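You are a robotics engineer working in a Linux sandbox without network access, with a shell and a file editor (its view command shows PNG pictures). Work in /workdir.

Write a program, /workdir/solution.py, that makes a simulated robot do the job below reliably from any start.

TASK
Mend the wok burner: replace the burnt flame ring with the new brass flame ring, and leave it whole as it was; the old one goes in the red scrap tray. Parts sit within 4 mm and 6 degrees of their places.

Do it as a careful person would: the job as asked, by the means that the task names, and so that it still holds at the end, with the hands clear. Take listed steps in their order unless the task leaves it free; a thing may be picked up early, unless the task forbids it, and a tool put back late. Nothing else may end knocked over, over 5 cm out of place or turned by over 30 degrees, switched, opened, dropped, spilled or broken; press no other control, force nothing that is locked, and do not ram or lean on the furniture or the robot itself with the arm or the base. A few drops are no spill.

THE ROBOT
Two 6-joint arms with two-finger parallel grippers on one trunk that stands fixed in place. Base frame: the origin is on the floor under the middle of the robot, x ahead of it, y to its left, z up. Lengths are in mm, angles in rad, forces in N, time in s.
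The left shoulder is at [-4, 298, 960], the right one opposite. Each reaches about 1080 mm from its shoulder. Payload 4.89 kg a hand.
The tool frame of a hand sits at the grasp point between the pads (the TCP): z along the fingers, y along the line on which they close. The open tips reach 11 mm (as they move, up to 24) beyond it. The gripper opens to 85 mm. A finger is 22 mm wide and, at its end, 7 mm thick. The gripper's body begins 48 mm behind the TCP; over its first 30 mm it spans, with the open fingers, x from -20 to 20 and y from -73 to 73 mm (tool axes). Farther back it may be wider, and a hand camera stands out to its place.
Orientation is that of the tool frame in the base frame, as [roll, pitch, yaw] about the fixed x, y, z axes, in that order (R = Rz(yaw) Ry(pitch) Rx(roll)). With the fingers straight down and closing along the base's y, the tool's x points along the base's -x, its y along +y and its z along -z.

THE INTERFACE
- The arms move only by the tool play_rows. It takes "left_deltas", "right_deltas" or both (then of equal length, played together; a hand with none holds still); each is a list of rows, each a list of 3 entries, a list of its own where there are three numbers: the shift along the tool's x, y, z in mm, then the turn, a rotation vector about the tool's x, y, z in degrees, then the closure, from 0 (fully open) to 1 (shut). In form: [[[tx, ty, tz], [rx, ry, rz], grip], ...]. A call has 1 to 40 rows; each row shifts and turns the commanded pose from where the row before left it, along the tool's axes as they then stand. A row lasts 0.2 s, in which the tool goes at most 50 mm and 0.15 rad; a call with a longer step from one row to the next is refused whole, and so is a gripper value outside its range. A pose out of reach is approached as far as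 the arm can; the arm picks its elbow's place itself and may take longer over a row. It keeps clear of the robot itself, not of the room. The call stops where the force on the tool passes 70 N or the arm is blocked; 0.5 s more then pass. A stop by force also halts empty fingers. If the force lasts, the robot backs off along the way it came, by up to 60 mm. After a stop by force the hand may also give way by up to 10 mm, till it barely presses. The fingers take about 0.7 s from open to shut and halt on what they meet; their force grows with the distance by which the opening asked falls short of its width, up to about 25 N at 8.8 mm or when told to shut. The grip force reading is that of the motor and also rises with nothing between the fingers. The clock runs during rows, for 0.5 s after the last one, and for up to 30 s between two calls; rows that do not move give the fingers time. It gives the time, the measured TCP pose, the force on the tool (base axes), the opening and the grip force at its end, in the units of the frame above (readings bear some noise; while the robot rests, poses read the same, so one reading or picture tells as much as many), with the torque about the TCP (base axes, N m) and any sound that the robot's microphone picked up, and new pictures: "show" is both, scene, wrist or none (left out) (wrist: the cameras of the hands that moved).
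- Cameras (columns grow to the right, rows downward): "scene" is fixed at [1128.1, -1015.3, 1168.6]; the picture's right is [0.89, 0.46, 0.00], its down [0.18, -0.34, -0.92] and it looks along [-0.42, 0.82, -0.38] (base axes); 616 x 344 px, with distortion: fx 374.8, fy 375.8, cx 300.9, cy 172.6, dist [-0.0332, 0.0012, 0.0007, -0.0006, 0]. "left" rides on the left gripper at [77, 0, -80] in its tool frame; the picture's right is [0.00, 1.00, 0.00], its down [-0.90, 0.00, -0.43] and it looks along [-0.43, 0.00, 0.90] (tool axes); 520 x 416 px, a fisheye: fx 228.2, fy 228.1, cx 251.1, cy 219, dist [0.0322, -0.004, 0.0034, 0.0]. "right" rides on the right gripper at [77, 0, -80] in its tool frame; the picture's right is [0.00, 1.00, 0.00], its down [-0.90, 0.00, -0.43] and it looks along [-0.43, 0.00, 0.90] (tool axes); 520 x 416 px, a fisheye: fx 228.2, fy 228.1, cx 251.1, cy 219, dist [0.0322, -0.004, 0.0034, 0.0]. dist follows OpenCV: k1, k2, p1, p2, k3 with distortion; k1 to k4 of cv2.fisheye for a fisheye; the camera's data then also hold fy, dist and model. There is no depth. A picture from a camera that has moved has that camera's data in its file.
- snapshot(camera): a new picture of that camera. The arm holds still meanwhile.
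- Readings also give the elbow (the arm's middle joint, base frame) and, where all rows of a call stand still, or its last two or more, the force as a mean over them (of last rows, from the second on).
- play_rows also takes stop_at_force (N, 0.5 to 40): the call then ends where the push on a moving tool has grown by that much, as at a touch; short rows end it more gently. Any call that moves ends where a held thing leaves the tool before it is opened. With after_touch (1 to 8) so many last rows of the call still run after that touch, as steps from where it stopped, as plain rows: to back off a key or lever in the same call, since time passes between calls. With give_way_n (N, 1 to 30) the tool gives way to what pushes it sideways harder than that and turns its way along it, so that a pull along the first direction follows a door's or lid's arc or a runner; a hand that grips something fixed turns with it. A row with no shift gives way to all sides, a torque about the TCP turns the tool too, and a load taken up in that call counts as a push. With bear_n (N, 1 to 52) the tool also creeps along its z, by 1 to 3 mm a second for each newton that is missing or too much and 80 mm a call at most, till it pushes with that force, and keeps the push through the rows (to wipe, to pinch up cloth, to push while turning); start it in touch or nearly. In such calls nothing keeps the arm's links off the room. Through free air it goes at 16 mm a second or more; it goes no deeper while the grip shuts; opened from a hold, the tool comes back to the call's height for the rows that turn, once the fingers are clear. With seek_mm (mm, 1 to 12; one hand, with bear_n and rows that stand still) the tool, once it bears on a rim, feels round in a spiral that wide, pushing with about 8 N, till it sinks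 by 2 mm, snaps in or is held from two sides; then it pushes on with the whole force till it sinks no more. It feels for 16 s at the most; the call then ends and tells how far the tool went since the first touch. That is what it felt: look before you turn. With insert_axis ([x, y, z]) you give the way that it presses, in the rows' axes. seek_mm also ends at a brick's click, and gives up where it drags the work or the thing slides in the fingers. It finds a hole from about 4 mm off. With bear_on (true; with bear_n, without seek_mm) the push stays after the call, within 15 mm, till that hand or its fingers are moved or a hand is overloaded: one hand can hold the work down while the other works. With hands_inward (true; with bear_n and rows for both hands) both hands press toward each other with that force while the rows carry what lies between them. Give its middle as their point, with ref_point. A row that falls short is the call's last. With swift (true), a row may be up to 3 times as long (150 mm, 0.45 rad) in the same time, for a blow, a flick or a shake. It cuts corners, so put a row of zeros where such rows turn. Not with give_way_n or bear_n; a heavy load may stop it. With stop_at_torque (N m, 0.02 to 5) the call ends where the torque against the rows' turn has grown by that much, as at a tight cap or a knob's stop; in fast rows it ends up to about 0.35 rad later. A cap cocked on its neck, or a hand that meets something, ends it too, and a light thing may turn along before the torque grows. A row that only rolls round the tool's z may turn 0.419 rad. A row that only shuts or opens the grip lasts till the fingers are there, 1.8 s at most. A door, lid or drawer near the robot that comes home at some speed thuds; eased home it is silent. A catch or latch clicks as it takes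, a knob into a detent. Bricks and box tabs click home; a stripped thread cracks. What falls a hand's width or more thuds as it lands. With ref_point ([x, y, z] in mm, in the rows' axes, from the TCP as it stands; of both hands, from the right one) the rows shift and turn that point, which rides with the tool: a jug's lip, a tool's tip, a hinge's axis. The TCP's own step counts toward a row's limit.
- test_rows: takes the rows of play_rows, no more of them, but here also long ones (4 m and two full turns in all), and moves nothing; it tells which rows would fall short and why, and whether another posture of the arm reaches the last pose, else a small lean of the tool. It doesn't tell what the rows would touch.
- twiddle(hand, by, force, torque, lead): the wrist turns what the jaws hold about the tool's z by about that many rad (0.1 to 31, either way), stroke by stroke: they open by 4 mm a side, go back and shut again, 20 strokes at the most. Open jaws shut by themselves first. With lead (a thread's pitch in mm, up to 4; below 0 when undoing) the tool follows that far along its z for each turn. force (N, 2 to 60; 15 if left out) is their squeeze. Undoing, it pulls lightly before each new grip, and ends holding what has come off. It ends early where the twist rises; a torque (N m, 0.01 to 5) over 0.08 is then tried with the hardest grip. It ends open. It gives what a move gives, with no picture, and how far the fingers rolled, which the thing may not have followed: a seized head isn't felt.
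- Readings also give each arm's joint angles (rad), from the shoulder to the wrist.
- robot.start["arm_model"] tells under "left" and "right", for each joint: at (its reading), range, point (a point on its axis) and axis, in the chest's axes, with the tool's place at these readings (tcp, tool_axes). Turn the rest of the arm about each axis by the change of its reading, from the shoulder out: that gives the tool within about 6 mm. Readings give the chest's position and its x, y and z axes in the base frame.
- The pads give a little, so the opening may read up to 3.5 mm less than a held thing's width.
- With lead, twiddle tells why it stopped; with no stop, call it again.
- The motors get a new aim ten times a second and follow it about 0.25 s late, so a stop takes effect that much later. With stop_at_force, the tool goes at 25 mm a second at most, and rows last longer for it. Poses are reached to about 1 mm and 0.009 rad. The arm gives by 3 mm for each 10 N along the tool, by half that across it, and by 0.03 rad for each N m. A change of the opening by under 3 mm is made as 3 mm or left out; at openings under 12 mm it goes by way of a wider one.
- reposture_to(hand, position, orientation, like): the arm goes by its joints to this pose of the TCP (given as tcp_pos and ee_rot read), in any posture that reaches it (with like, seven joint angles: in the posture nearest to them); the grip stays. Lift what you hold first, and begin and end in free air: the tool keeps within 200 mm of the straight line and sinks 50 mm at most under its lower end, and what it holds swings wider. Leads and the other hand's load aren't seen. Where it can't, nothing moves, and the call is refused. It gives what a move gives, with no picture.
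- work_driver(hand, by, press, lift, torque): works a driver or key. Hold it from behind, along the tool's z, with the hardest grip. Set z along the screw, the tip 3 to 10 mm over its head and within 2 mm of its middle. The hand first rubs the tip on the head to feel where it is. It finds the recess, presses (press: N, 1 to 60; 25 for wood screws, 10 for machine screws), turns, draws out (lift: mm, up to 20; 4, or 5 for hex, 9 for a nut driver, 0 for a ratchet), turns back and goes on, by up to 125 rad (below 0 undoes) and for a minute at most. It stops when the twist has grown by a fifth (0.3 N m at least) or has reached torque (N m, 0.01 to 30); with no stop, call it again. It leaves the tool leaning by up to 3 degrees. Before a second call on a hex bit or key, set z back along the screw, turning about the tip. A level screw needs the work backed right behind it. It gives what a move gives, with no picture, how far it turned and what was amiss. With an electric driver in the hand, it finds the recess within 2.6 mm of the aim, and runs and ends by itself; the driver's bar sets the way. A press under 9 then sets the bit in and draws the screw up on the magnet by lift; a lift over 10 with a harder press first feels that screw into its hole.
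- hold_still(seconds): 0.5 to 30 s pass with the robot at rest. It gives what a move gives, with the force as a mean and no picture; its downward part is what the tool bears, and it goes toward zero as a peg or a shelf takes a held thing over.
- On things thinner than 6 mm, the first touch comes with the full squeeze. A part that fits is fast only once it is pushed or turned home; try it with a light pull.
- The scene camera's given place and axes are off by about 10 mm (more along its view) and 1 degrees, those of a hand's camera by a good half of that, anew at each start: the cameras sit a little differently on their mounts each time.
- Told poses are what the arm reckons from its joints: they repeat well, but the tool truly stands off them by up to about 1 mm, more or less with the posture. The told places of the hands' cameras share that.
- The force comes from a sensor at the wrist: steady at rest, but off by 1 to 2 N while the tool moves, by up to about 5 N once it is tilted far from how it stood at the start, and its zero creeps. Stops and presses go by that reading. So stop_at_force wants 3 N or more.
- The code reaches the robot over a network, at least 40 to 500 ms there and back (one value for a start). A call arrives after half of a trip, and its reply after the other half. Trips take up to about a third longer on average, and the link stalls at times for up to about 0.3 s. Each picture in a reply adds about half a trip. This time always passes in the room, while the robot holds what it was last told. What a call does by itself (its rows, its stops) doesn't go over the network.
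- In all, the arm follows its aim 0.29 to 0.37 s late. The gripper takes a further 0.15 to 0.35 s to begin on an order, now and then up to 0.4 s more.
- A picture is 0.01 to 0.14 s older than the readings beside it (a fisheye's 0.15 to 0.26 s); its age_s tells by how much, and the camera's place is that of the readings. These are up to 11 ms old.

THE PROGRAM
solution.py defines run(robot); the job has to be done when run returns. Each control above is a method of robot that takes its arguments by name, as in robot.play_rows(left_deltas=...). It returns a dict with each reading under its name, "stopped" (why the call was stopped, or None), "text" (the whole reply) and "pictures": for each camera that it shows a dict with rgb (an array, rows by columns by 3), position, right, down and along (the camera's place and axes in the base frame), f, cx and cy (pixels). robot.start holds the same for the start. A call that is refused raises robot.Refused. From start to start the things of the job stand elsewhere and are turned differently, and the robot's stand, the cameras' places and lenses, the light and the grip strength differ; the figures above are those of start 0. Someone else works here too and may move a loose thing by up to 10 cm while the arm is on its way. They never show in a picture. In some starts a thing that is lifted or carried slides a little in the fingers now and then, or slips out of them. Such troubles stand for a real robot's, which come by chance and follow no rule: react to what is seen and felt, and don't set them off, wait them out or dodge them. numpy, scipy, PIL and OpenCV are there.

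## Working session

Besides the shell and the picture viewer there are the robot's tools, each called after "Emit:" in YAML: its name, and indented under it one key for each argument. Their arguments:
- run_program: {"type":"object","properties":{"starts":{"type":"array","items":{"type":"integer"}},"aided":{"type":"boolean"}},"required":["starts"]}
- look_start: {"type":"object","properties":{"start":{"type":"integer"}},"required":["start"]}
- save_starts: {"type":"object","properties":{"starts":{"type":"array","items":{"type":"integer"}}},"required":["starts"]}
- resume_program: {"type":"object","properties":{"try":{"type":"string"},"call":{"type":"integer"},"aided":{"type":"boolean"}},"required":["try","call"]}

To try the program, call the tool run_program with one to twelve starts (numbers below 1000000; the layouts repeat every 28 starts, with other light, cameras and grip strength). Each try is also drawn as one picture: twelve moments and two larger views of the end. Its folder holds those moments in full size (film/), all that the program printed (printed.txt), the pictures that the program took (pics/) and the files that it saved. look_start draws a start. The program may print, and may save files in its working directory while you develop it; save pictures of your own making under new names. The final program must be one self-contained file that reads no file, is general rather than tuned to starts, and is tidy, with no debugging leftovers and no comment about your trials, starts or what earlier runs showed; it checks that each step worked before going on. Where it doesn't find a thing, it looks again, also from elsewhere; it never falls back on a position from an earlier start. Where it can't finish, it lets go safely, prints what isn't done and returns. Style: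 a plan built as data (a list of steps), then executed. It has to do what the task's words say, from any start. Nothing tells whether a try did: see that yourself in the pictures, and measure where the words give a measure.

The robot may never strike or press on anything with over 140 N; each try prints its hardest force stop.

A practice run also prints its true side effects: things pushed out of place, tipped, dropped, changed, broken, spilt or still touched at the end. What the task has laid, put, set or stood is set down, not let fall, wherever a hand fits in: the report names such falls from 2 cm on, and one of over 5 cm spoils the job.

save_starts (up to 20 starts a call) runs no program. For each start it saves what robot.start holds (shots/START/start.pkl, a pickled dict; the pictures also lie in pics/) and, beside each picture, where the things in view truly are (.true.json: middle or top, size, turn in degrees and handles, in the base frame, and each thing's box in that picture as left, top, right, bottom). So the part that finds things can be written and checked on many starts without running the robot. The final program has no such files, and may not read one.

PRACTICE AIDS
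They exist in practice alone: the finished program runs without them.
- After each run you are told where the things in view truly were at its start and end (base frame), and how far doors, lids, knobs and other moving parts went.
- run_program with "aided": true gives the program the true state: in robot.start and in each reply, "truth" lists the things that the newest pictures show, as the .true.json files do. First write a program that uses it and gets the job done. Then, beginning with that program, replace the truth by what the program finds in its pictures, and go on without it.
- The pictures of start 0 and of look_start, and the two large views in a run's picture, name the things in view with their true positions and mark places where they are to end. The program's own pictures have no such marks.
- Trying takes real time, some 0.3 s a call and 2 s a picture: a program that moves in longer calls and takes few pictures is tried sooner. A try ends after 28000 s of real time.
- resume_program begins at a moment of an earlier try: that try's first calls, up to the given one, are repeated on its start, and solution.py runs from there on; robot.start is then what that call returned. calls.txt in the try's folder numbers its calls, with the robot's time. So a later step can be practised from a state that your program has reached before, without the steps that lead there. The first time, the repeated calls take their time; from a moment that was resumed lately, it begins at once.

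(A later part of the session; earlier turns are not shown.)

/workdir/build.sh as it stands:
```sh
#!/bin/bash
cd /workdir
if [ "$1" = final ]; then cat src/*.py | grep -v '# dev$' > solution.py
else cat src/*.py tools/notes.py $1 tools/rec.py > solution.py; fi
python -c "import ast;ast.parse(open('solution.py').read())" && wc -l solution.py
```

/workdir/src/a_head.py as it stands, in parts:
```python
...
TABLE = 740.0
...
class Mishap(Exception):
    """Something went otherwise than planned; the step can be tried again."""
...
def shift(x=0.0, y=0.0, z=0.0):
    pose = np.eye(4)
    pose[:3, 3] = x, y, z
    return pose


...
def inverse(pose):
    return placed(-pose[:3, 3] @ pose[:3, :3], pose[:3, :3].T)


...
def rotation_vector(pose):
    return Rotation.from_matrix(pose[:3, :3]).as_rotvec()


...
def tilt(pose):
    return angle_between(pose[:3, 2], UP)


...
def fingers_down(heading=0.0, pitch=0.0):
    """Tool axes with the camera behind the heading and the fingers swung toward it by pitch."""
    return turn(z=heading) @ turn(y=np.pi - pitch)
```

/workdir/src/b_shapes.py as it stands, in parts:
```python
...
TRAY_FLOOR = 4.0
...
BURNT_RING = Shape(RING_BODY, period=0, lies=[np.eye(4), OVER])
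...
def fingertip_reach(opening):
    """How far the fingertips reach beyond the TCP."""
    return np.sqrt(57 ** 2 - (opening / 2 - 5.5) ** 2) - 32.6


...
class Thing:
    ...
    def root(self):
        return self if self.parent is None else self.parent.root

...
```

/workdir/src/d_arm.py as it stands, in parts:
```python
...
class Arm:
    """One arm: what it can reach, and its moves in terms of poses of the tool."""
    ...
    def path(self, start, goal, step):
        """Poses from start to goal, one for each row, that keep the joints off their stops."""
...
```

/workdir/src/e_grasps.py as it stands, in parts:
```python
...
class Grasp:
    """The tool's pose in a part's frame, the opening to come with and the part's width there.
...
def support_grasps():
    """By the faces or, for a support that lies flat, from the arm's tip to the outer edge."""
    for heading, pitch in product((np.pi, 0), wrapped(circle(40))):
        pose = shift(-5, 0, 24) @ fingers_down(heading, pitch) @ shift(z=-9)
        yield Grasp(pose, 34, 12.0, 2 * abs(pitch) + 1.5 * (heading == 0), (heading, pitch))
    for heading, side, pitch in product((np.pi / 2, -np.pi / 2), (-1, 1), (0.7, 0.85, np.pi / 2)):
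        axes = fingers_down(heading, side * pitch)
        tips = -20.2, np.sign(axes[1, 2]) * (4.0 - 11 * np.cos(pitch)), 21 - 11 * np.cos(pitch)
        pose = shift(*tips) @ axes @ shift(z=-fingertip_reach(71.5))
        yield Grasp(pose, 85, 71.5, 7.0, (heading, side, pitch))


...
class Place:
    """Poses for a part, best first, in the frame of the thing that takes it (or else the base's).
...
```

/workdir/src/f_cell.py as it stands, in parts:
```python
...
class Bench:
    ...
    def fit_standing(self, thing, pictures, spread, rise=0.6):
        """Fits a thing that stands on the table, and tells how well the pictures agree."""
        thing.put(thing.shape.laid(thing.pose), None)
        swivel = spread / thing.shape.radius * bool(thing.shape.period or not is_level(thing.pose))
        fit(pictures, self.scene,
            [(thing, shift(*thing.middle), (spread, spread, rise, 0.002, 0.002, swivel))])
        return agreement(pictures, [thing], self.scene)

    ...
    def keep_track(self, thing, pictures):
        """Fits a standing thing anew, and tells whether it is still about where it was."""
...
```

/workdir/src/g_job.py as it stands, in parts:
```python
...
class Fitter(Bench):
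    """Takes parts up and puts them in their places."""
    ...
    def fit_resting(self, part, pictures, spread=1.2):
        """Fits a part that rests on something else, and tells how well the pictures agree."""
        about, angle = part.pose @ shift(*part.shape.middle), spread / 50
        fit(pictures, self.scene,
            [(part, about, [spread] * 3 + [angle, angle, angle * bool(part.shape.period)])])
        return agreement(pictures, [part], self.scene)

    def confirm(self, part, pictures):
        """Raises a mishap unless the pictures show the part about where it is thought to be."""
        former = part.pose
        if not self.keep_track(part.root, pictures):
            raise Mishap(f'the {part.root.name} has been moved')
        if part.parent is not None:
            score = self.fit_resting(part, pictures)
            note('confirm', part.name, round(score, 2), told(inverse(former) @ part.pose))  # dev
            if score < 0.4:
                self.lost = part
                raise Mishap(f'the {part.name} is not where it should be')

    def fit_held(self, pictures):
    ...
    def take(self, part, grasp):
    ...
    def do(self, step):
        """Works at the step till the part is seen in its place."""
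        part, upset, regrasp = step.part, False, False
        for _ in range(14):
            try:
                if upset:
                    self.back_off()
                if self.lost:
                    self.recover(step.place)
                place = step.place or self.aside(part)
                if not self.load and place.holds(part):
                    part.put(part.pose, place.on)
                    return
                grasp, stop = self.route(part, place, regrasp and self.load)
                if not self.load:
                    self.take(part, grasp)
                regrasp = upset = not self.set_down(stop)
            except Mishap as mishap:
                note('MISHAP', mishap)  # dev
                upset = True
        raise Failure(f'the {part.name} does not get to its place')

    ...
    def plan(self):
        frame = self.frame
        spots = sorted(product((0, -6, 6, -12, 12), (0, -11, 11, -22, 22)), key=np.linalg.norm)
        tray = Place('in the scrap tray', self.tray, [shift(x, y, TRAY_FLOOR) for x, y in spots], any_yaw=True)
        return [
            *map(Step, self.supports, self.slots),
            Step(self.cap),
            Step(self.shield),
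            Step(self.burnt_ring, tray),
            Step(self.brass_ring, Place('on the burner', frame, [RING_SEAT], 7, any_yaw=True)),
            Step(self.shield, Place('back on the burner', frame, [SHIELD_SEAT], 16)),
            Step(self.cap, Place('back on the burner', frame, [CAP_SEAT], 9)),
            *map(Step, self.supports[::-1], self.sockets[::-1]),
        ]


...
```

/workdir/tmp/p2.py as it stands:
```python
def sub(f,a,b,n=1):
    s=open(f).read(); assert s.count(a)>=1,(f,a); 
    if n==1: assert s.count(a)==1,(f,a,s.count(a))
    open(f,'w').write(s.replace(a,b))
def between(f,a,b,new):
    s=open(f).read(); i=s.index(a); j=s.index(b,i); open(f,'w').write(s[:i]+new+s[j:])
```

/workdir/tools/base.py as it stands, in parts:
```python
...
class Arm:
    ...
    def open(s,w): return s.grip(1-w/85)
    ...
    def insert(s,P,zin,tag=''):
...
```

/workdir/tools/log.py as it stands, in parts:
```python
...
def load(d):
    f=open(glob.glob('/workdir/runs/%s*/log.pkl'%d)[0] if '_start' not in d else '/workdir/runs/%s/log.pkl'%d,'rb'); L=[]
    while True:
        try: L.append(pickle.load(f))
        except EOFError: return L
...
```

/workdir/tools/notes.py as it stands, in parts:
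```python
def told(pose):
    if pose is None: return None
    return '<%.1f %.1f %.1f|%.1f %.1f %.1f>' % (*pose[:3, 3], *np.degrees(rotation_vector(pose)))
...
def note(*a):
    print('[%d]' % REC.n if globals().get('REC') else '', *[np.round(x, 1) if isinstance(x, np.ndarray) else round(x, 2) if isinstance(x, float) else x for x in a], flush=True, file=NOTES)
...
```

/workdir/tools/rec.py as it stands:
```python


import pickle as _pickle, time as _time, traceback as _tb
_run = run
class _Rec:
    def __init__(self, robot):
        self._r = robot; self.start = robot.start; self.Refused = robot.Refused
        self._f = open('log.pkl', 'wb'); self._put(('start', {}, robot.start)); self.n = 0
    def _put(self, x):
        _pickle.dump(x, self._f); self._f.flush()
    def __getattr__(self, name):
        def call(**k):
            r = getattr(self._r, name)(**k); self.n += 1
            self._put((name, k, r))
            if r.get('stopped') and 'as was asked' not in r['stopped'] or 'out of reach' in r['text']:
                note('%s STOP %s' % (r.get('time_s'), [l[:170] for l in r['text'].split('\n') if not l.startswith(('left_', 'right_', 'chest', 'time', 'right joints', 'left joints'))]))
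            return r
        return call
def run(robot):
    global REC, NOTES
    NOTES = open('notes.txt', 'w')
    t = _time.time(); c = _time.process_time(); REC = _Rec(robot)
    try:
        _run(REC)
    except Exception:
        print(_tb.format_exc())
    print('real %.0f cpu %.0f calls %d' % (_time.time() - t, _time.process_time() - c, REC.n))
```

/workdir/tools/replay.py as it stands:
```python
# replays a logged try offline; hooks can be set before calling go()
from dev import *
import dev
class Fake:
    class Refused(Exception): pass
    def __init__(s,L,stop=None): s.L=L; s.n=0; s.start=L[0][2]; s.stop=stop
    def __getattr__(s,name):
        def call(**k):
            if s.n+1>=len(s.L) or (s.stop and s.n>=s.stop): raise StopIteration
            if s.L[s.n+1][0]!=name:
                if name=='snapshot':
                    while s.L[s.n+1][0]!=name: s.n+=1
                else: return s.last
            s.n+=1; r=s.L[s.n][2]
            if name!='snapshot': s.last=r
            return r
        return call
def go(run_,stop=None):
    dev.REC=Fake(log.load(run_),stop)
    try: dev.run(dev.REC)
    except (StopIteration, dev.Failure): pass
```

```bash
cd /workdir && cat > tmp/drop.py <<'E'

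# dev: lets parts fall on the way, and saves what the search gets
import random as _random
DROP = dict(armed=False, fitter=None, n=0, rng=None)
_play, _take, _seek, _look, _do = Arm.play, Fitter.take, Fitter.seek, Arm.look, Fitter.do
def play(self, poses, **options):
    f = DROP['fitter']
    if f and f.load and DROP['armed'] and not options and len(poses) >= 5 and np.linalg.norm((poses[-1] - self.aim)[:2, 3]) > DROP['least']:
        DROP['armed'] = False
        k = DROP['rng'].randrange(2, len(poses) - 1)
        closure = [1.0] * k + [1 - (f.grasp.width + 7) / 85] * 4
        chunk = (poses + poses[-1:] * 4)[:k + 4]
        steps = [inverse(a) @ b for a, b in zip([self.aim, *chunk], chunk)]
        rows = [[s[:3, 3].tolist(), np.degrees(rotation_vector(s)).tolist(), c] for s, c in zip(steps, closure)]
        self.reading = self.robot.play_rows(**{self.side + '_deltas': rows[:40]})
        self.aim = self.measured
        note('INJECT drop', f.load.name, self.aim[:3, 3])
        _play(self, [self.aim] * 3); _play(self, [self.aim])
        return False
    return _play(self, poses, **options)
def do(self, step):
    DROP['fitter'] = self
    if DROP['rng'] is None:
        DROP['rng'] = _random.Random(int(self.frame.pose[0, 3] * 1000)); DROP['skip'] = DROP['rng'].random() < SKIP
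    DROP['armed'] = DROP['rng'].random() < (0.0 if DROP['skip'] and step.place in self.slots else CHANCE)
    DROP['least'] = 20 if DROP['rng'].random() < 0.2 else 60
    DROP['skip_used'] = True
    return _do(self, step)
def look(self):
    p = _look(self); return p
def seek(self, part, pictures, centre, half, hints):
    DROP['n'] += 1
    last = REC.last
    truth = [t for t in last.get('truth', []) if t['name'] in part.name and np.linalg.norm(np.subtract(t['centre'], centre)[:2]) < half * 1.5] if last else None
    D = dict(part=part.name, centre=centre, half=half, hints=hints, mount=self.arm.camera.mount, side=self.arm.side, pics=[p.data for p in pictures], truth=truth,
             things={t.name: (t.parent and t.parent.name, t.local) for t in self.things + [self.table]})
    score = _seek(self, part, pictures, centre, half, hints)
    D['result'] = part.pose; D['score'] = score
    _pickle.dump(D, open('seek%02d.pkl' % DROP['n'], 'wb'))
    note('   found', part.middle, round(np.degrees(tilt(part.pose))), 'truth', [(t['centre'], t['tilt']) for t in truth or []])
    return score
Arm.play, Fitter.seek, Fitter.do = play, seek, do
SKIP, CHANCE = 0.5, 0.6
E
python - <<'E'
exec(open('/workdir/tmp/p2.py').read())
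import os; os.chdir('/workdir')
sub('tools/rec.py',"self.n += 1\n","self.n += 1\n            if name == 'snapshot': self.last = r\n")
sub('tools/rec.py',"self.n = 0\n","self.n = 0; self.last = None\n")
f='src/g_job.py'
sub(f,'''        former = part.pose
        if not self.keep_track(part.root, pictures):
            raise Mishap(f'the {part.root.name} has been moved')
        if part.parent is not None:
            score = self.fit_resting(part, pictures)
            note('confirm', part.name, round(score, 2), told(inverse(former) @ part.pose))  # dev
            if score < 0.4:
                self.lost = part
                raise Mishap(f'the {part.name} is not where it should be')
''','''        if part.parent is not None and not self.keep_track(part.root, pictures):
            raise Mishap(f'the {part.root.name} has been moved')
        former = part.pose
        score = self.fit_resting(part, pictures) if part.parent else self.fit_standing(part, pictures, 2.0)
        note('confirm', part.name, round(score, 2), told(inverse(former) @ part.pose))  # dev
        if score < 0.4:
            self.lost = part
            raise Mishap(f'the {part.name} is not where it should be')
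''')
sub(f,'''        tray = Place('in the scrap tray', self.tray, [shift(x, y, TRAY_FLOOR) for x, y in spots], any_yaw=True)
''','''        floor = [shift(x, y, TRAY_FLOOR - TABLE) @ rest for rest in BURNT_RING.rests for x, y in spots]
        tray = Place('in the scrap tray', self.tray, floor, any_yaw=True)
''')
sub(f,"                if not self.load:\n                    self.take(part, grasp)","                note('route', stop.name, np.round(grasp.kind, 2), told(stop.poses[0]))  # dev\n                if not self.load:\n                    self.take(part, grasp)")
sub('src/e_grasps.py','''    for heading, side, pitch in product((np.pi / 2, -np.pi / 2), (-1, 1), (0.7, 0.85, np.pi / 2)):
        axes = fingers_down(heading, side * pitch)
        tips = -20.2, np.sign(axes[1, 2]) * (4.0 - 11 * np.cos(pitch)), 21 - 11 * np.cos(pitch)
        pose = shift(*tips) @ axes @ shift(z=-fingertip_reach(71.5))
        yield Grasp(pose, 85, 71.5, 7.0, (heading, side, pitch))
''','''    for heading, side, pitch, depth in product((np.pi / 2, -np.pi / 2), (-1, 1), (0.7, 0.85, 1.57), (4, 1.5)):
        axes = fingers_down(heading, side * pitch)
        tips = -20.2, np.sign(axes[1, 2]) * (depth - 11 * np.cos(pitch)), 21 - 11 * np.cos(pitch)
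        pose = shift(*tips) @ axes @ shift(z=-fingertip_reach(71.5))
        yield Grasp(pose, 85, 71.5, 9 - depth / 2, (heading, side, pitch, depth))
''')
E
./build.sh tmp/drop.py && cat > tmp/r2.py <<'E'
import sys; sys.path.insert(0,'/workdir/tools')
from replay import *
go('019_start2',60)
E
python tmp/r2.py 2>&1 | tail -32
```

```text
1661 solution.py
[9] search brass flame ring [0.82, 0.18, 0.26, 0.08] <616.3 -132.5 740.4|0.0 0.0 0.0>
[9] search scrap tray [0.72, 0.44, 0.24, 0.22] <1040.9 -443.6 738.8|-0.2 -0.1 154.1>
[9] mount <10.0 -1.0 1.2|0.2 0.4 0.2> ['<863.1 -222.0 740.0|-0.0 -0.0 175.5>', '<699.8 8.2 740.1|0.0 -0.0 45.0>', '<616.5 -132.4 740.0|-0.0 0.0 -0.0>', '<1040.2 -443.5 740.0|-0.1 -0.0 154.2>']
[9] mount <3.3 -0.2 -0.6|-0.5 -0.3 -0.3> ['<863.1 -222.0 740.1|-0.0 -0.0 175.5>', '<699.7 8.2 739.8|-0.0 0.0 45.0>', '<616.6 -132.4 740.1|0.0 0.0 -0.0>', '<1040.2 -443.5 739.9|-0.0 0.0 154.2>']
[9] search leaflet [0.76, 0.61, 0.65, 0.64] <1090.7 7.3 740.9|-0.2 -0.0 39.0>
[9] search table [0.33, 0.43, 0.74, 0.15] <947.9 -139.8 739.1|-0.1 -0.2 135.0>
[15] mount <9.4 -1.0 1.0|0.2 0.4 0.2> ['<863.2 -222.3 739.9|-0.0 -0.0 175.6>', '<699.7 8.0 740.2|0.0 -0.0 44.9>', '<616.5 -132.6 739.9|0.0 0.0 0.0>', '<1040.6 -444.1 739.9|-0.1 -0.0 154.1>']
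[15] track burner frame 0.8 <0.0 0.0 -0.1|-0.0 -0.0 0.0>
[15] == put the pan support 1 in the slotted block
[15] route in the slotted block [ 3.1 -0.2] <0.0 0.0 27.0|0.0 0.0 0.0>
[17] track burner frame 0.86 <-0.1 0.2 0.2|0.0 0.0 -0.1>
[17] confirm pan support 1 0.7 <0.0 0.3 0.8|0.7 -0.1 0.0>
[17] take pan support 1 [ 3.1 -0.2] -2.17
[21] grip 11.9 [0.6 0.5 0.1] <0.4 0.5 0.1|-0.2 -0.1 -0.1>
[26] held pan support 1 1 47.8 0.71 <0.3 0.2 0.1|0.1 0.1 -0.1>
[30] held pan support 1 2 49.4 0.72 <0.4 0.3 -0.1|0.3 -0.0 0.0>
[30] track slotted block 0.86 <-0.3 -0.3 0.2|-0.0 -0.0 0.0>
[33]    steer [-0.1 -0.4 -0. ]
[34] lower (0, 0) 0.9 F [0.1 0.1 0.8] at [ 1.1 -0.2  1.2]
[37] track slotted block 0.85 <-0.0 -0.0 0.2|-0.0 -0.0 0.0>
[37] confirm pan support 1 0.86 <0.5 -0.1 -0.1|0.4 -0.1 0.0>
[37] == put the pan support 2 in the slotted block
[37] route in the slotted block [3.1 0. ] <0.0 -65.0 27.0|0.0 0.0 0.0>
[41] track burner frame 0.78 <0.0 -0.2 0.2|-0.0 0.1 0.2>
[41] confirm pan support 2 0.69 <0.1 0.1 0.3|0.4 0.1 -0.7>
[41] take pan support 2 [3.1 0. ] -0.08
[45] grip 11.9 [ 0.2  0.4 -0.1] <0.0 -0.4 0.6|0.0 0.2 -0.2>
[50] held pan support 2 1 54.0 0.77 <-0.4 0.0 0.6|0.0 -0.3 -0.1>
[54] held pan support 2 2 54.1 0.77 <-0.1 0.1 0.2|0.1 -0.4 -0.1>
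[54] track slotted block 0.89 <0.1 0.0 -0.3|0.0 -0.0 0.1>
[57]    steer [ 0.1  0.2 -0. ]
[58] lower (0, 0) 0.0 F [ 0.1  0.1 -0. ] at [0.6 0.5 0.3]
```

Emit:
run_program:
  starts: [18,19,20,21,22,23,24,25,26,27,0,1]
  aided: true

```text
start 18: the simulator could not run this start; take another

start 19: the simulator could not run this start; take another

start 20: the program ran to its end; ended at 256 s after 60 calls; force stops 0; side effects: none; picture: runs/020_start20/film.png
truly, at the start (base frame, mm): wok burner frame middle [764.0, -348.0, 782.0], turned -37.0 degrees; wind shield middle [769.0, -341.0, 821.0], turned -37.0 degrees; brass flame ring middle [492.0, -201.0, 751.0], turned -146.0 degrees; burner cap middle [769.0, -341.0, 826.0], turned -37.0 degrees; pan support middle [820.0, -274.0, 840.0], turned 53.0 degrees; pan support middle [686.0, -331.0, 840.0], turned 173.0 degrees; pan support middle [802.0, -419.0, 840.0], turned -67.0 degrees; burnt flame ring middle [769.0, -341.0, 811.0], turned -37.0 degrees; red scrap tray top [911.0, -548.0, 744.0], turned -43.0 degrees; slotted block middle [629.0, -134.0, 753.0], turned -45.0 degrees
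truly, at the end (base frame, mm): wok burner frame middle [764.0, -348.0, 782.0], turned -37.0 degrees; wind shield middle [769.0, -341.0, 821.0], turned -37.0 degrees; brass flame ring middle [492.0, -201.0, 751.0], turned -146.0 degrees; burner cap middle [769.0, -341.0, 826.0], turned -37.0 degrees; pan support middle [701.0, -235.0, 762.0], turned 30.0 degrees; pan support middle [686.0, -331.0, 840.0], turned 173.0 degrees; pan support middle [802.0, -419.0, 840.0], turned -67.0 degrees; burnt flame ring middle [769.0, -341.0, 811.0], turned -37.0 degrees; red scrap tray top [911.0, -548.0, 744.0], turned -43.0 degrees; slotted block middle [629.0, -134.0, 753.0], turned -45.0 degrees; leaflet middle [970.0, -100.0, 873.0], turned -47.0 degrees; red scrap tray middle [911.0, -548.0, 751.0], turned -43.0 degrees
Stopped: no grasp takes the pan support 1 in the slotted block. Not done: put the pan support 1 in the slotted block; put the pan support 2 in the slotted block; put the pan support 3 in the slotted block; put the burner cap aside; put the wind shield aside; put the burnt flame ring in the scrap tray; put the brass flame ring on the burner; put the wind shield back on the burner; put the burner cap back on the burner; put the pan support 3 back in its socket; put the pan support 2 back in its socket; put the pan support 1 back in its socket.
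real 1227 cpu 156 calls 60

start 21: the program did not end by itself; ended at 19 s after 9 calls; force stops 0; side effects: none; picture: runs/020_start21/film.png
truly, at the start (base frame, mm): wok burner frame middle [752.0, -385.0, 782.0], turned -43.0 degrees; wind shield middle [759.0, -378.0, 821.0], turned -43.0 degrees; brass flame ring middle [533.0, -259.0, 751.0], turned 145.0 degrees; burner cap middle [759.0, -378.0, 826.0], turned -43.0 degrees; pan support middle [817.0, -316.0, 840.0], turned 47.0 degrees; pan support middle [676.0, -359.0, 840.0], turned 167.0 degrees; pan support middle [783.0, -459.0, 840.0], turned -73.0 degrees; burnt flame ring middle [759.0, -378.0, 811.0], turned -43.0 degrees; red scrap tray top [970.0, -524.0, 744.0], turned -62.0 degrees; slotted block middle [629.0, -134.0, 753.0], turned -45.0 degrees
truly, at the end (base frame, mm): wok burner frame middle [752.0, -385.0, 782.0], turned -43.0 degrees; wind shield middle [759.0, -378.0, 821.0], turned -43.0 degrees; brass flame ring middle [533.0, -259.0, 751.0], turned 145.0 degrees; burner cap middle [759.0, -378.0, 826.0], turned -43.0 degrees; pan support middle [817.0, -316.0, 840.0], turned 47.0 degrees; pan support middle [676.0, -359.0, 840.0], turned 167.0 degrees; pan support middle [783.0, -459.0, 840.0], turned -73.0 degrees; burnt flame ring middle [759.0, -378.0, 811.0], turned -43.0 degrees; red scrap tray top [970.0, -524.0, 744.0], turned -62.0 degrees; leaflet middle [1066.0, -276.0, 873.0], turned -39.0 degrees; slotted block middle [629.0, -134.0, 753.0], turned -45.0 degrees; red scrap tray middle [970.0, -524.0, 751.0], turned -62.0 degrees

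start 22: the program ran to its end; ended at 542 s after 176 calls; force stops 0; side effects: none; picture: runs/020_start22/film.png
truly, at the start (base frame, mm): wok burner frame middle [782.0, 354.0, 782.0], turned -3.0 degrees; wind shield middle [783.0, 363.0, 821.0], turned -3.0 degrees; brass flame ring middle [539.0, 244.0, 751.0], turned -67.0 degrees; burner cap middle [783.0, 363.0, 826.0], turned -3.0 degrees; pan support middle [788.0, 447.0, 840.0], turned 87.0 degrees; pan support middle [708.0, 325.0, 840.0], turned -153.0 degrees; pan support middle [854.0, 316.0, 840.0], turned -33.0 degrees; burnt flame ring middle [783.0, 363.0, 811.0], turned -3.0 degrees; red scrap tray top [1024.0, 334.0, 744.0], turned -20.0 degrees; slotted block middle [490.0, 400.0, 753.0], turned 0.0 degrees; leaflet middle [674.0, 658.0, 873.0], turned -8.0 degrees
truly, at the end (base frame, mm): wok burner frame middle [782.0, 354.0, 782.0], turned -3.0 degrees; wind shield middle [783.0, 363.0, 821.0], turned -3.0 degrees; brass flame ring middle [539.0, 244.0, 751.0], turned -67.0 degrees; burner cap middle [780.0, 366.0, 832.0], turned 1.0 degrees; pan support middle [490.0, 381.0, 782.0], turned 90.0 degrees; pan support middle [555.0, 381.0, 782.0], turned 90.0 degrees; pan support middle [424.0, 381.0, 782.0], turned 90.0 degrees; burnt flame ring middle [783.0, 363.0, 811.0], turned -3.0 degrees; red scrap tray top [1024.0, 334.0, 744.0], turned -20.0 degrees; leaflet middle [674.0, 658.0, 873.0], turned -8.0 degrees; slotted block middle [490.0, 400.0, 753.0], turned 0.0 degrees
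Stopped: no grasp takes the burner cap aside. Not done: put the burner cap aside; put the wind shield aside; put the burnt flame ring in the scrap tray; put the brass flame ring on the burner; put the wind shield back on the burner; put the burner cap back on the burner; put the pan support 3 back in its socket; put the pan support 2 back in its socket; put the pan support 1 back in its socket.
real 1500 cpu 138 calls 176

start 23: the simulator could not run this start; take another

start 24: the program ran to its end; ended at 1064 s after 301 calls; force stops 0; side effects: none; picture: runs/020_start24/film.png
truly, at the start (base frame, mm): wok burner frame middle [752.0, -379.0, 782.0], turned -52.0 degrees; wind shield middle [759.0, -373.0, 821.0], turned -52.0 degrees; brass flame ring middle [545.0, -265.0, 751.0], turned 177.0 degrees; burner cap middle [759.0, -373.0, 826.0], turned -52.0 degrees; pan support middle [825.0, -321.0, 840.0], turned 38.0 degrees; pan support middle [680.0, -342.0, 840.0], turned 158.0 degrees; pan support middle [771.0, -457.0, 840.0], turned -82.0 degrees; burnt flame ring middle [759.0, -373.0, 811.0], turned -52.0 degrees; red scrap tray top [943.0, -570.0, 744.0], turned -15.0 degrees; slotted block middle [629.0, -134.0, 753.0], turned -45.0 degrees
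truly, at the end (base frame, mm): wok burner frame middle [752.0, -379.0, 782.0], turned -52.0 degrees; wind shield middle [759.0, -374.0, 822.0], turned -52.0 degrees; brass flame ring middle [543.0, -265.0, 751.0], turned 176.0 degrees; burner cap middle [759.0, -373.0, 826.0], turned -52.0 degrees; pan support middle [616.0, -148.0, 782.0], turned 45.0 degrees; pan support middle [662.0, -195.0, 782.0], turned 45.0 degrees; pan support middle [770.0, -449.0, 835.0], turned -77.0 degrees; burnt flame ring middle [759.0, -373.0, 811.0], turned -52.0 degrees; red scrap tray top [943.0, -570.0, 744.0], turned -15.0 degrees; slotted block middle [630.0, -134.0, 753.0], turned -45.0 degrees
Stopped: no grasp takes the pan support 3 in the slotted block. Not done: put the pan support 3 in the slotted block; put the burner cap aside; put the wind shield aside; put the burnt flame ring in the scrap tray; put the brass flame ring on the burner; put the wind shield back on the burner; put the burner cap back on the burner; put the pan support 3 back in its socket; put the pan support 2 back in its socket; put the pan support 1 back in its socket.
real 2101 cpu 374 calls 301

start 25: the program ran to its end; ended at 396 s after 112 calls; force stops 0; side effects: none; picture: runs/020_start25/film.png
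truly, at the start (base frame, mm): wok burner frame middle [767.0, -359.0, 782.0], turned -54.0 degrees; wind shield middle [774.0, -353.0, 821.0], turned -54.0 degrees; brass flame ring middle [502.0, -261.0, 751.0], turned 70.0 degrees; burner cap middle [774.0, -353.0, 826.0], turned -54.0 degrees; pan support middle [842.0, -303.0, 840.0], turned 36.0 degrees; pan support middle [697.0, -319.0, 840.0], turned 156.0 degrees; pan support middle [783.0, -437.0, 840.0], turned -84.0 degrees; burnt flame ring middle [774.0, -353.0, 811.0], turned -54.0 degrees; red scrap tray top [937.0, -584.0, 744.0], turned -69.0 degrees; slotted block middle [629.0, -134.0, 753.0], turned -45.0 degrees
truly, at the end (base frame, mm): wok burner frame middle [767.0, -359.0, 782.0], turned -54.0 degrees; wind shield middle [773.0, -352.0, 821.0], turned -54.0 degrees; brass flame ring middle [502.0, -261.0, 751.0], turned 70.0 degrees; burner cap middle [774.0, -354.0, 826.0], turned -54.0 degrees; pan support middle [616.0, -147.0, 782.0], turned 45.0 degrees; pan support middle [717.0, -326.0, 832.0], turned 67.0 degrees; pan support middle [783.0, -437.0, 840.0], turned -84.0 degrees; burnt flame ring middle [774.0, -354.0, 811.0], turned -54.0 degrees; red scrap tray top [937.0, -584.0, 744.0], turned -69.0 degrees; slotted block middle [630.0, -134.0, 753.0], turned -45.0 degrees; leaflet middle [993.0, -142.0, 873.0], turned -47.0 degrees; red scrap tray middle [937.0, -584.0, 751.0], turned -69.0 degrees
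Stopped: no grasp takes the pan support 2 in the slotted block. Not done: put the pan support 2 in the slotted block; put the pan support 3 in the slotted block; put the burner cap aside; put the wind shield aside; put the burnt flame ring in the scrap tray; put the brass flame ring on the burner; put the wind shield back on the burner; put the burner cap back on the burner; put the pan support 3 back in its socket; put the pan support 2 back in its socket; put the pan support 1 back in its socket.
real 1425 cpu 177 calls 112

start 26: the program ran to its end; ended at 593 s after 188 calls; force stops 0; side effects: none; picture: runs/020_start26/film.png
truly, at the start (base frame, mm): wok burner frame middle [829.0, -245.0, 782.0], turned -34.0 degrees; wind shield middle [834.0, -238.0, 821.0], turned -34.0 degrees; brass flame ring middle [575.0, -117.0, 751.0], turned 44.0 degrees; burner cap middle [834.0, -238.0, 826.0], turned -34.0 degrees; pan support middle [882.0, -168.0, 840.0], turned 56.0 degrees; pan support middle [750.0, -231.0, 840.0], turned 176.0 degrees; pan support middle [871.0, -314.0, 840.0], turned -64.0 degrees; burnt flame ring middle [834.0, -238.0, 811.0], turned -34.0 degrees; red scrap tray top [1035.0, -456.0, 744.0], turned -29.0 degrees; slotted block middle [700.0, 7.0, 753.0], turned -45.0 degrees
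truly, at the end (base frame, mm): wok burner frame middle [829.0, -245.0, 782.0], turned -34.0 degrees; wind shield middle [835.0, -237.0, 821.0], turned -34.0 degrees; brass flame ring middle [575.0, -117.0, 751.0], turned 44.0 degrees; burner cap middle [834.0, -238.0, 826.0], turned -34.0 degrees; pan support middle [685.0, -6.0, 782.0], turned 45.0 degrees; pan support middle [731.0, -52.0, 782.0], turned 45.0 degrees; pan support middle [869.0, -210.0, 828.0], turned -74.0 degrees; burnt flame ring middle [834.0, -237.0, 811.0], turned -34.0 degrees; red scrap tray top [1035.0, -456.0, 744.0], turned -29.0 degrees; leaflet middle [1004.0, 70.0, 873.0], turned -54.0 degrees; red scrap tray middle [1035.0, -456.0, 751.0], turned -29.0 degrees; slotted block middle [699.0, 8.0, 753.0], turned -45.0 degrees
Stopped: no grasp takes the pan support 3 in the slotted block. Not done: put the pan support 3 in the slotted block; put the burner cap aside; put the wind shield aside; put the burnt flame ring in the scrap tray; put the brass flame ring on the burner; put the wind shield back on the burner; put the burner cap back on the burner; put the pan support 3 back in its socket; put the pan support 2 back in its socket; put the pan support 1 back in its socket.
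real 1608 cpu 195 calls 188

start 27: the program ran to its end; ended at 257 s after 76 calls; force stops 0; side effects: none; picture: runs/020_start27/film.png
truly, at the start (base frame, mm): wok burner frame middle [796.0, -362.0, 782.0], turned -44.0 degrees; wind shield middle [802.0, -356.0, 821.0], turned -44.0 degrees; brass flame ring middle [488.0, -193.0, 751.0], turned -91.0 degrees; burner cap middle [802.0, -356.0, 826.0], turned -44.0 degrees; pan support middle [861.0, -295.0, 840.0], turned 46.0 degrees; pan support middle [720.0, -335.0, 840.0], turned 166.0 degrees; pan support middle [825.0, -437.0, 840.0], turned -74.0 degrees; burnt flame ring middle [802.0, -356.0, 811.0], turned -44.0 degrees; red scrap tray top [993.0, -566.0, 744.0], turned -62.0 degrees; slotted block middle [629.0, -134.0, 753.0], turned -45.0 degrees
truly, at the end (base frame, mm): wok burner frame middle [796.0, -362.0, 782.0], turned -44.0 degrees; wind shield middle [801.0, -355.0, 821.0], turned -41.0 degrees; brass flame ring middle [487.0, -193.0, 751.0], turned -91.0 degrees; burner cap middle [802.0, -356.0, 826.0], turned -44.0 degrees; pan support middle [615.0, -149.0, 782.0], turned 45.0 degrees; pan support middle [551.0, -193.0, 757.0], turned 121.0 degrees; pan support middle [824.0, -438.0, 840.0], turned -73.0 degrees; burnt flame ring middle [802.0, -356.0, 811.0], turned -44.0 degrees; red scrap tray top [993.0, -566.0, 744.0], turned -62.0 degrees; slotted block middle [629.0, -134.0, 753.0], turned -45.0 degrees
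Stopped: no grasp takes the pan support 2 in the slotted block. Not done: put the pan support 2 in the slotted block; put the pan support 3 in the slotted block; put the burner cap aside; put the wind shield aside; put the burnt flame ring in the scrap tray; put the brass flame ring on the burner; put the wind shield back on the burner; put the burner cap back on the burner; put the pan support 3 back in its socket; put the pan support 2 back in its socket; put the pan support 1 back in its socket.
real 712 cpu 101 calls 76

start 0: the program did not end by itself; ended at 24 s after 11 calls; force stops 0; side effects: none; picture: runs/020_start0/film.png
truly, at the start (base frame, mm): wok burner frame middle [836.0, -240.0, 782.0], turned -60.0 degrees; wind shield middle [844.0, -236.0, 821.0], turned -60.0 degrees; brass flame ring middle [568.0, -92.0, 751.0], turned 34.0 degrees; burner cap middle [844.0, -236.0, 826.0], turned -60.0 degrees; pan support middle [917.0, -194.0, 840.0], turned 30.0 degrees; pan support middle [771.0, -193.0, 840.0], turned 150.0 degrees; pan support middle [843.0, -321.0, 840.0], turned -90.0 degrees; burnt flame ring middle [844.0, -236.0, 811.0], turned -60.0 degrees; red scrap tray top [1030.0, -440.0, 744.0], turned -41.0 degrees; slotted block middle [700.0, 7.0, 753.0], turned -45.0 degrees
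truly, at the end (base frame, mm): wok burner frame middle [836.0, -240.0, 782.0], turned -60.0 degrees; wind shield middle [844.0, -236.0, 821.0], turned -60.0 degrees; brass flame ring middle [568.0, -92.0, 751.0], turned 34.0 degrees; burner cap middle [844.0, -236.0, 826.0], turned -60.0 degrees; pan support middle [917.0, -194.0, 840.0], turned 30.0 degrees; pan support middle [771.0, -193.0, 840.0], turned 150.0 degrees; pan support middle [843.0, -321.0, 840.0], turned -90.0 degrees; burnt flame ring middle [844.0, -236.0, 811.0], turned -60.0 degrees; red scrap tray top [1030.0, -440.0, 744.0], turned -41.0 degrees; slotted block middle [700.0, 7.0, 753.0], turned -45.0 degrees; red scrap tray middle [1030.0, -440.0, 751.0], turned -41.0 degrees; leaflet middle [989.0, 83.0, 873.0], turned -51.0 degrees

start 1: the simulator could not run this start; take another
```

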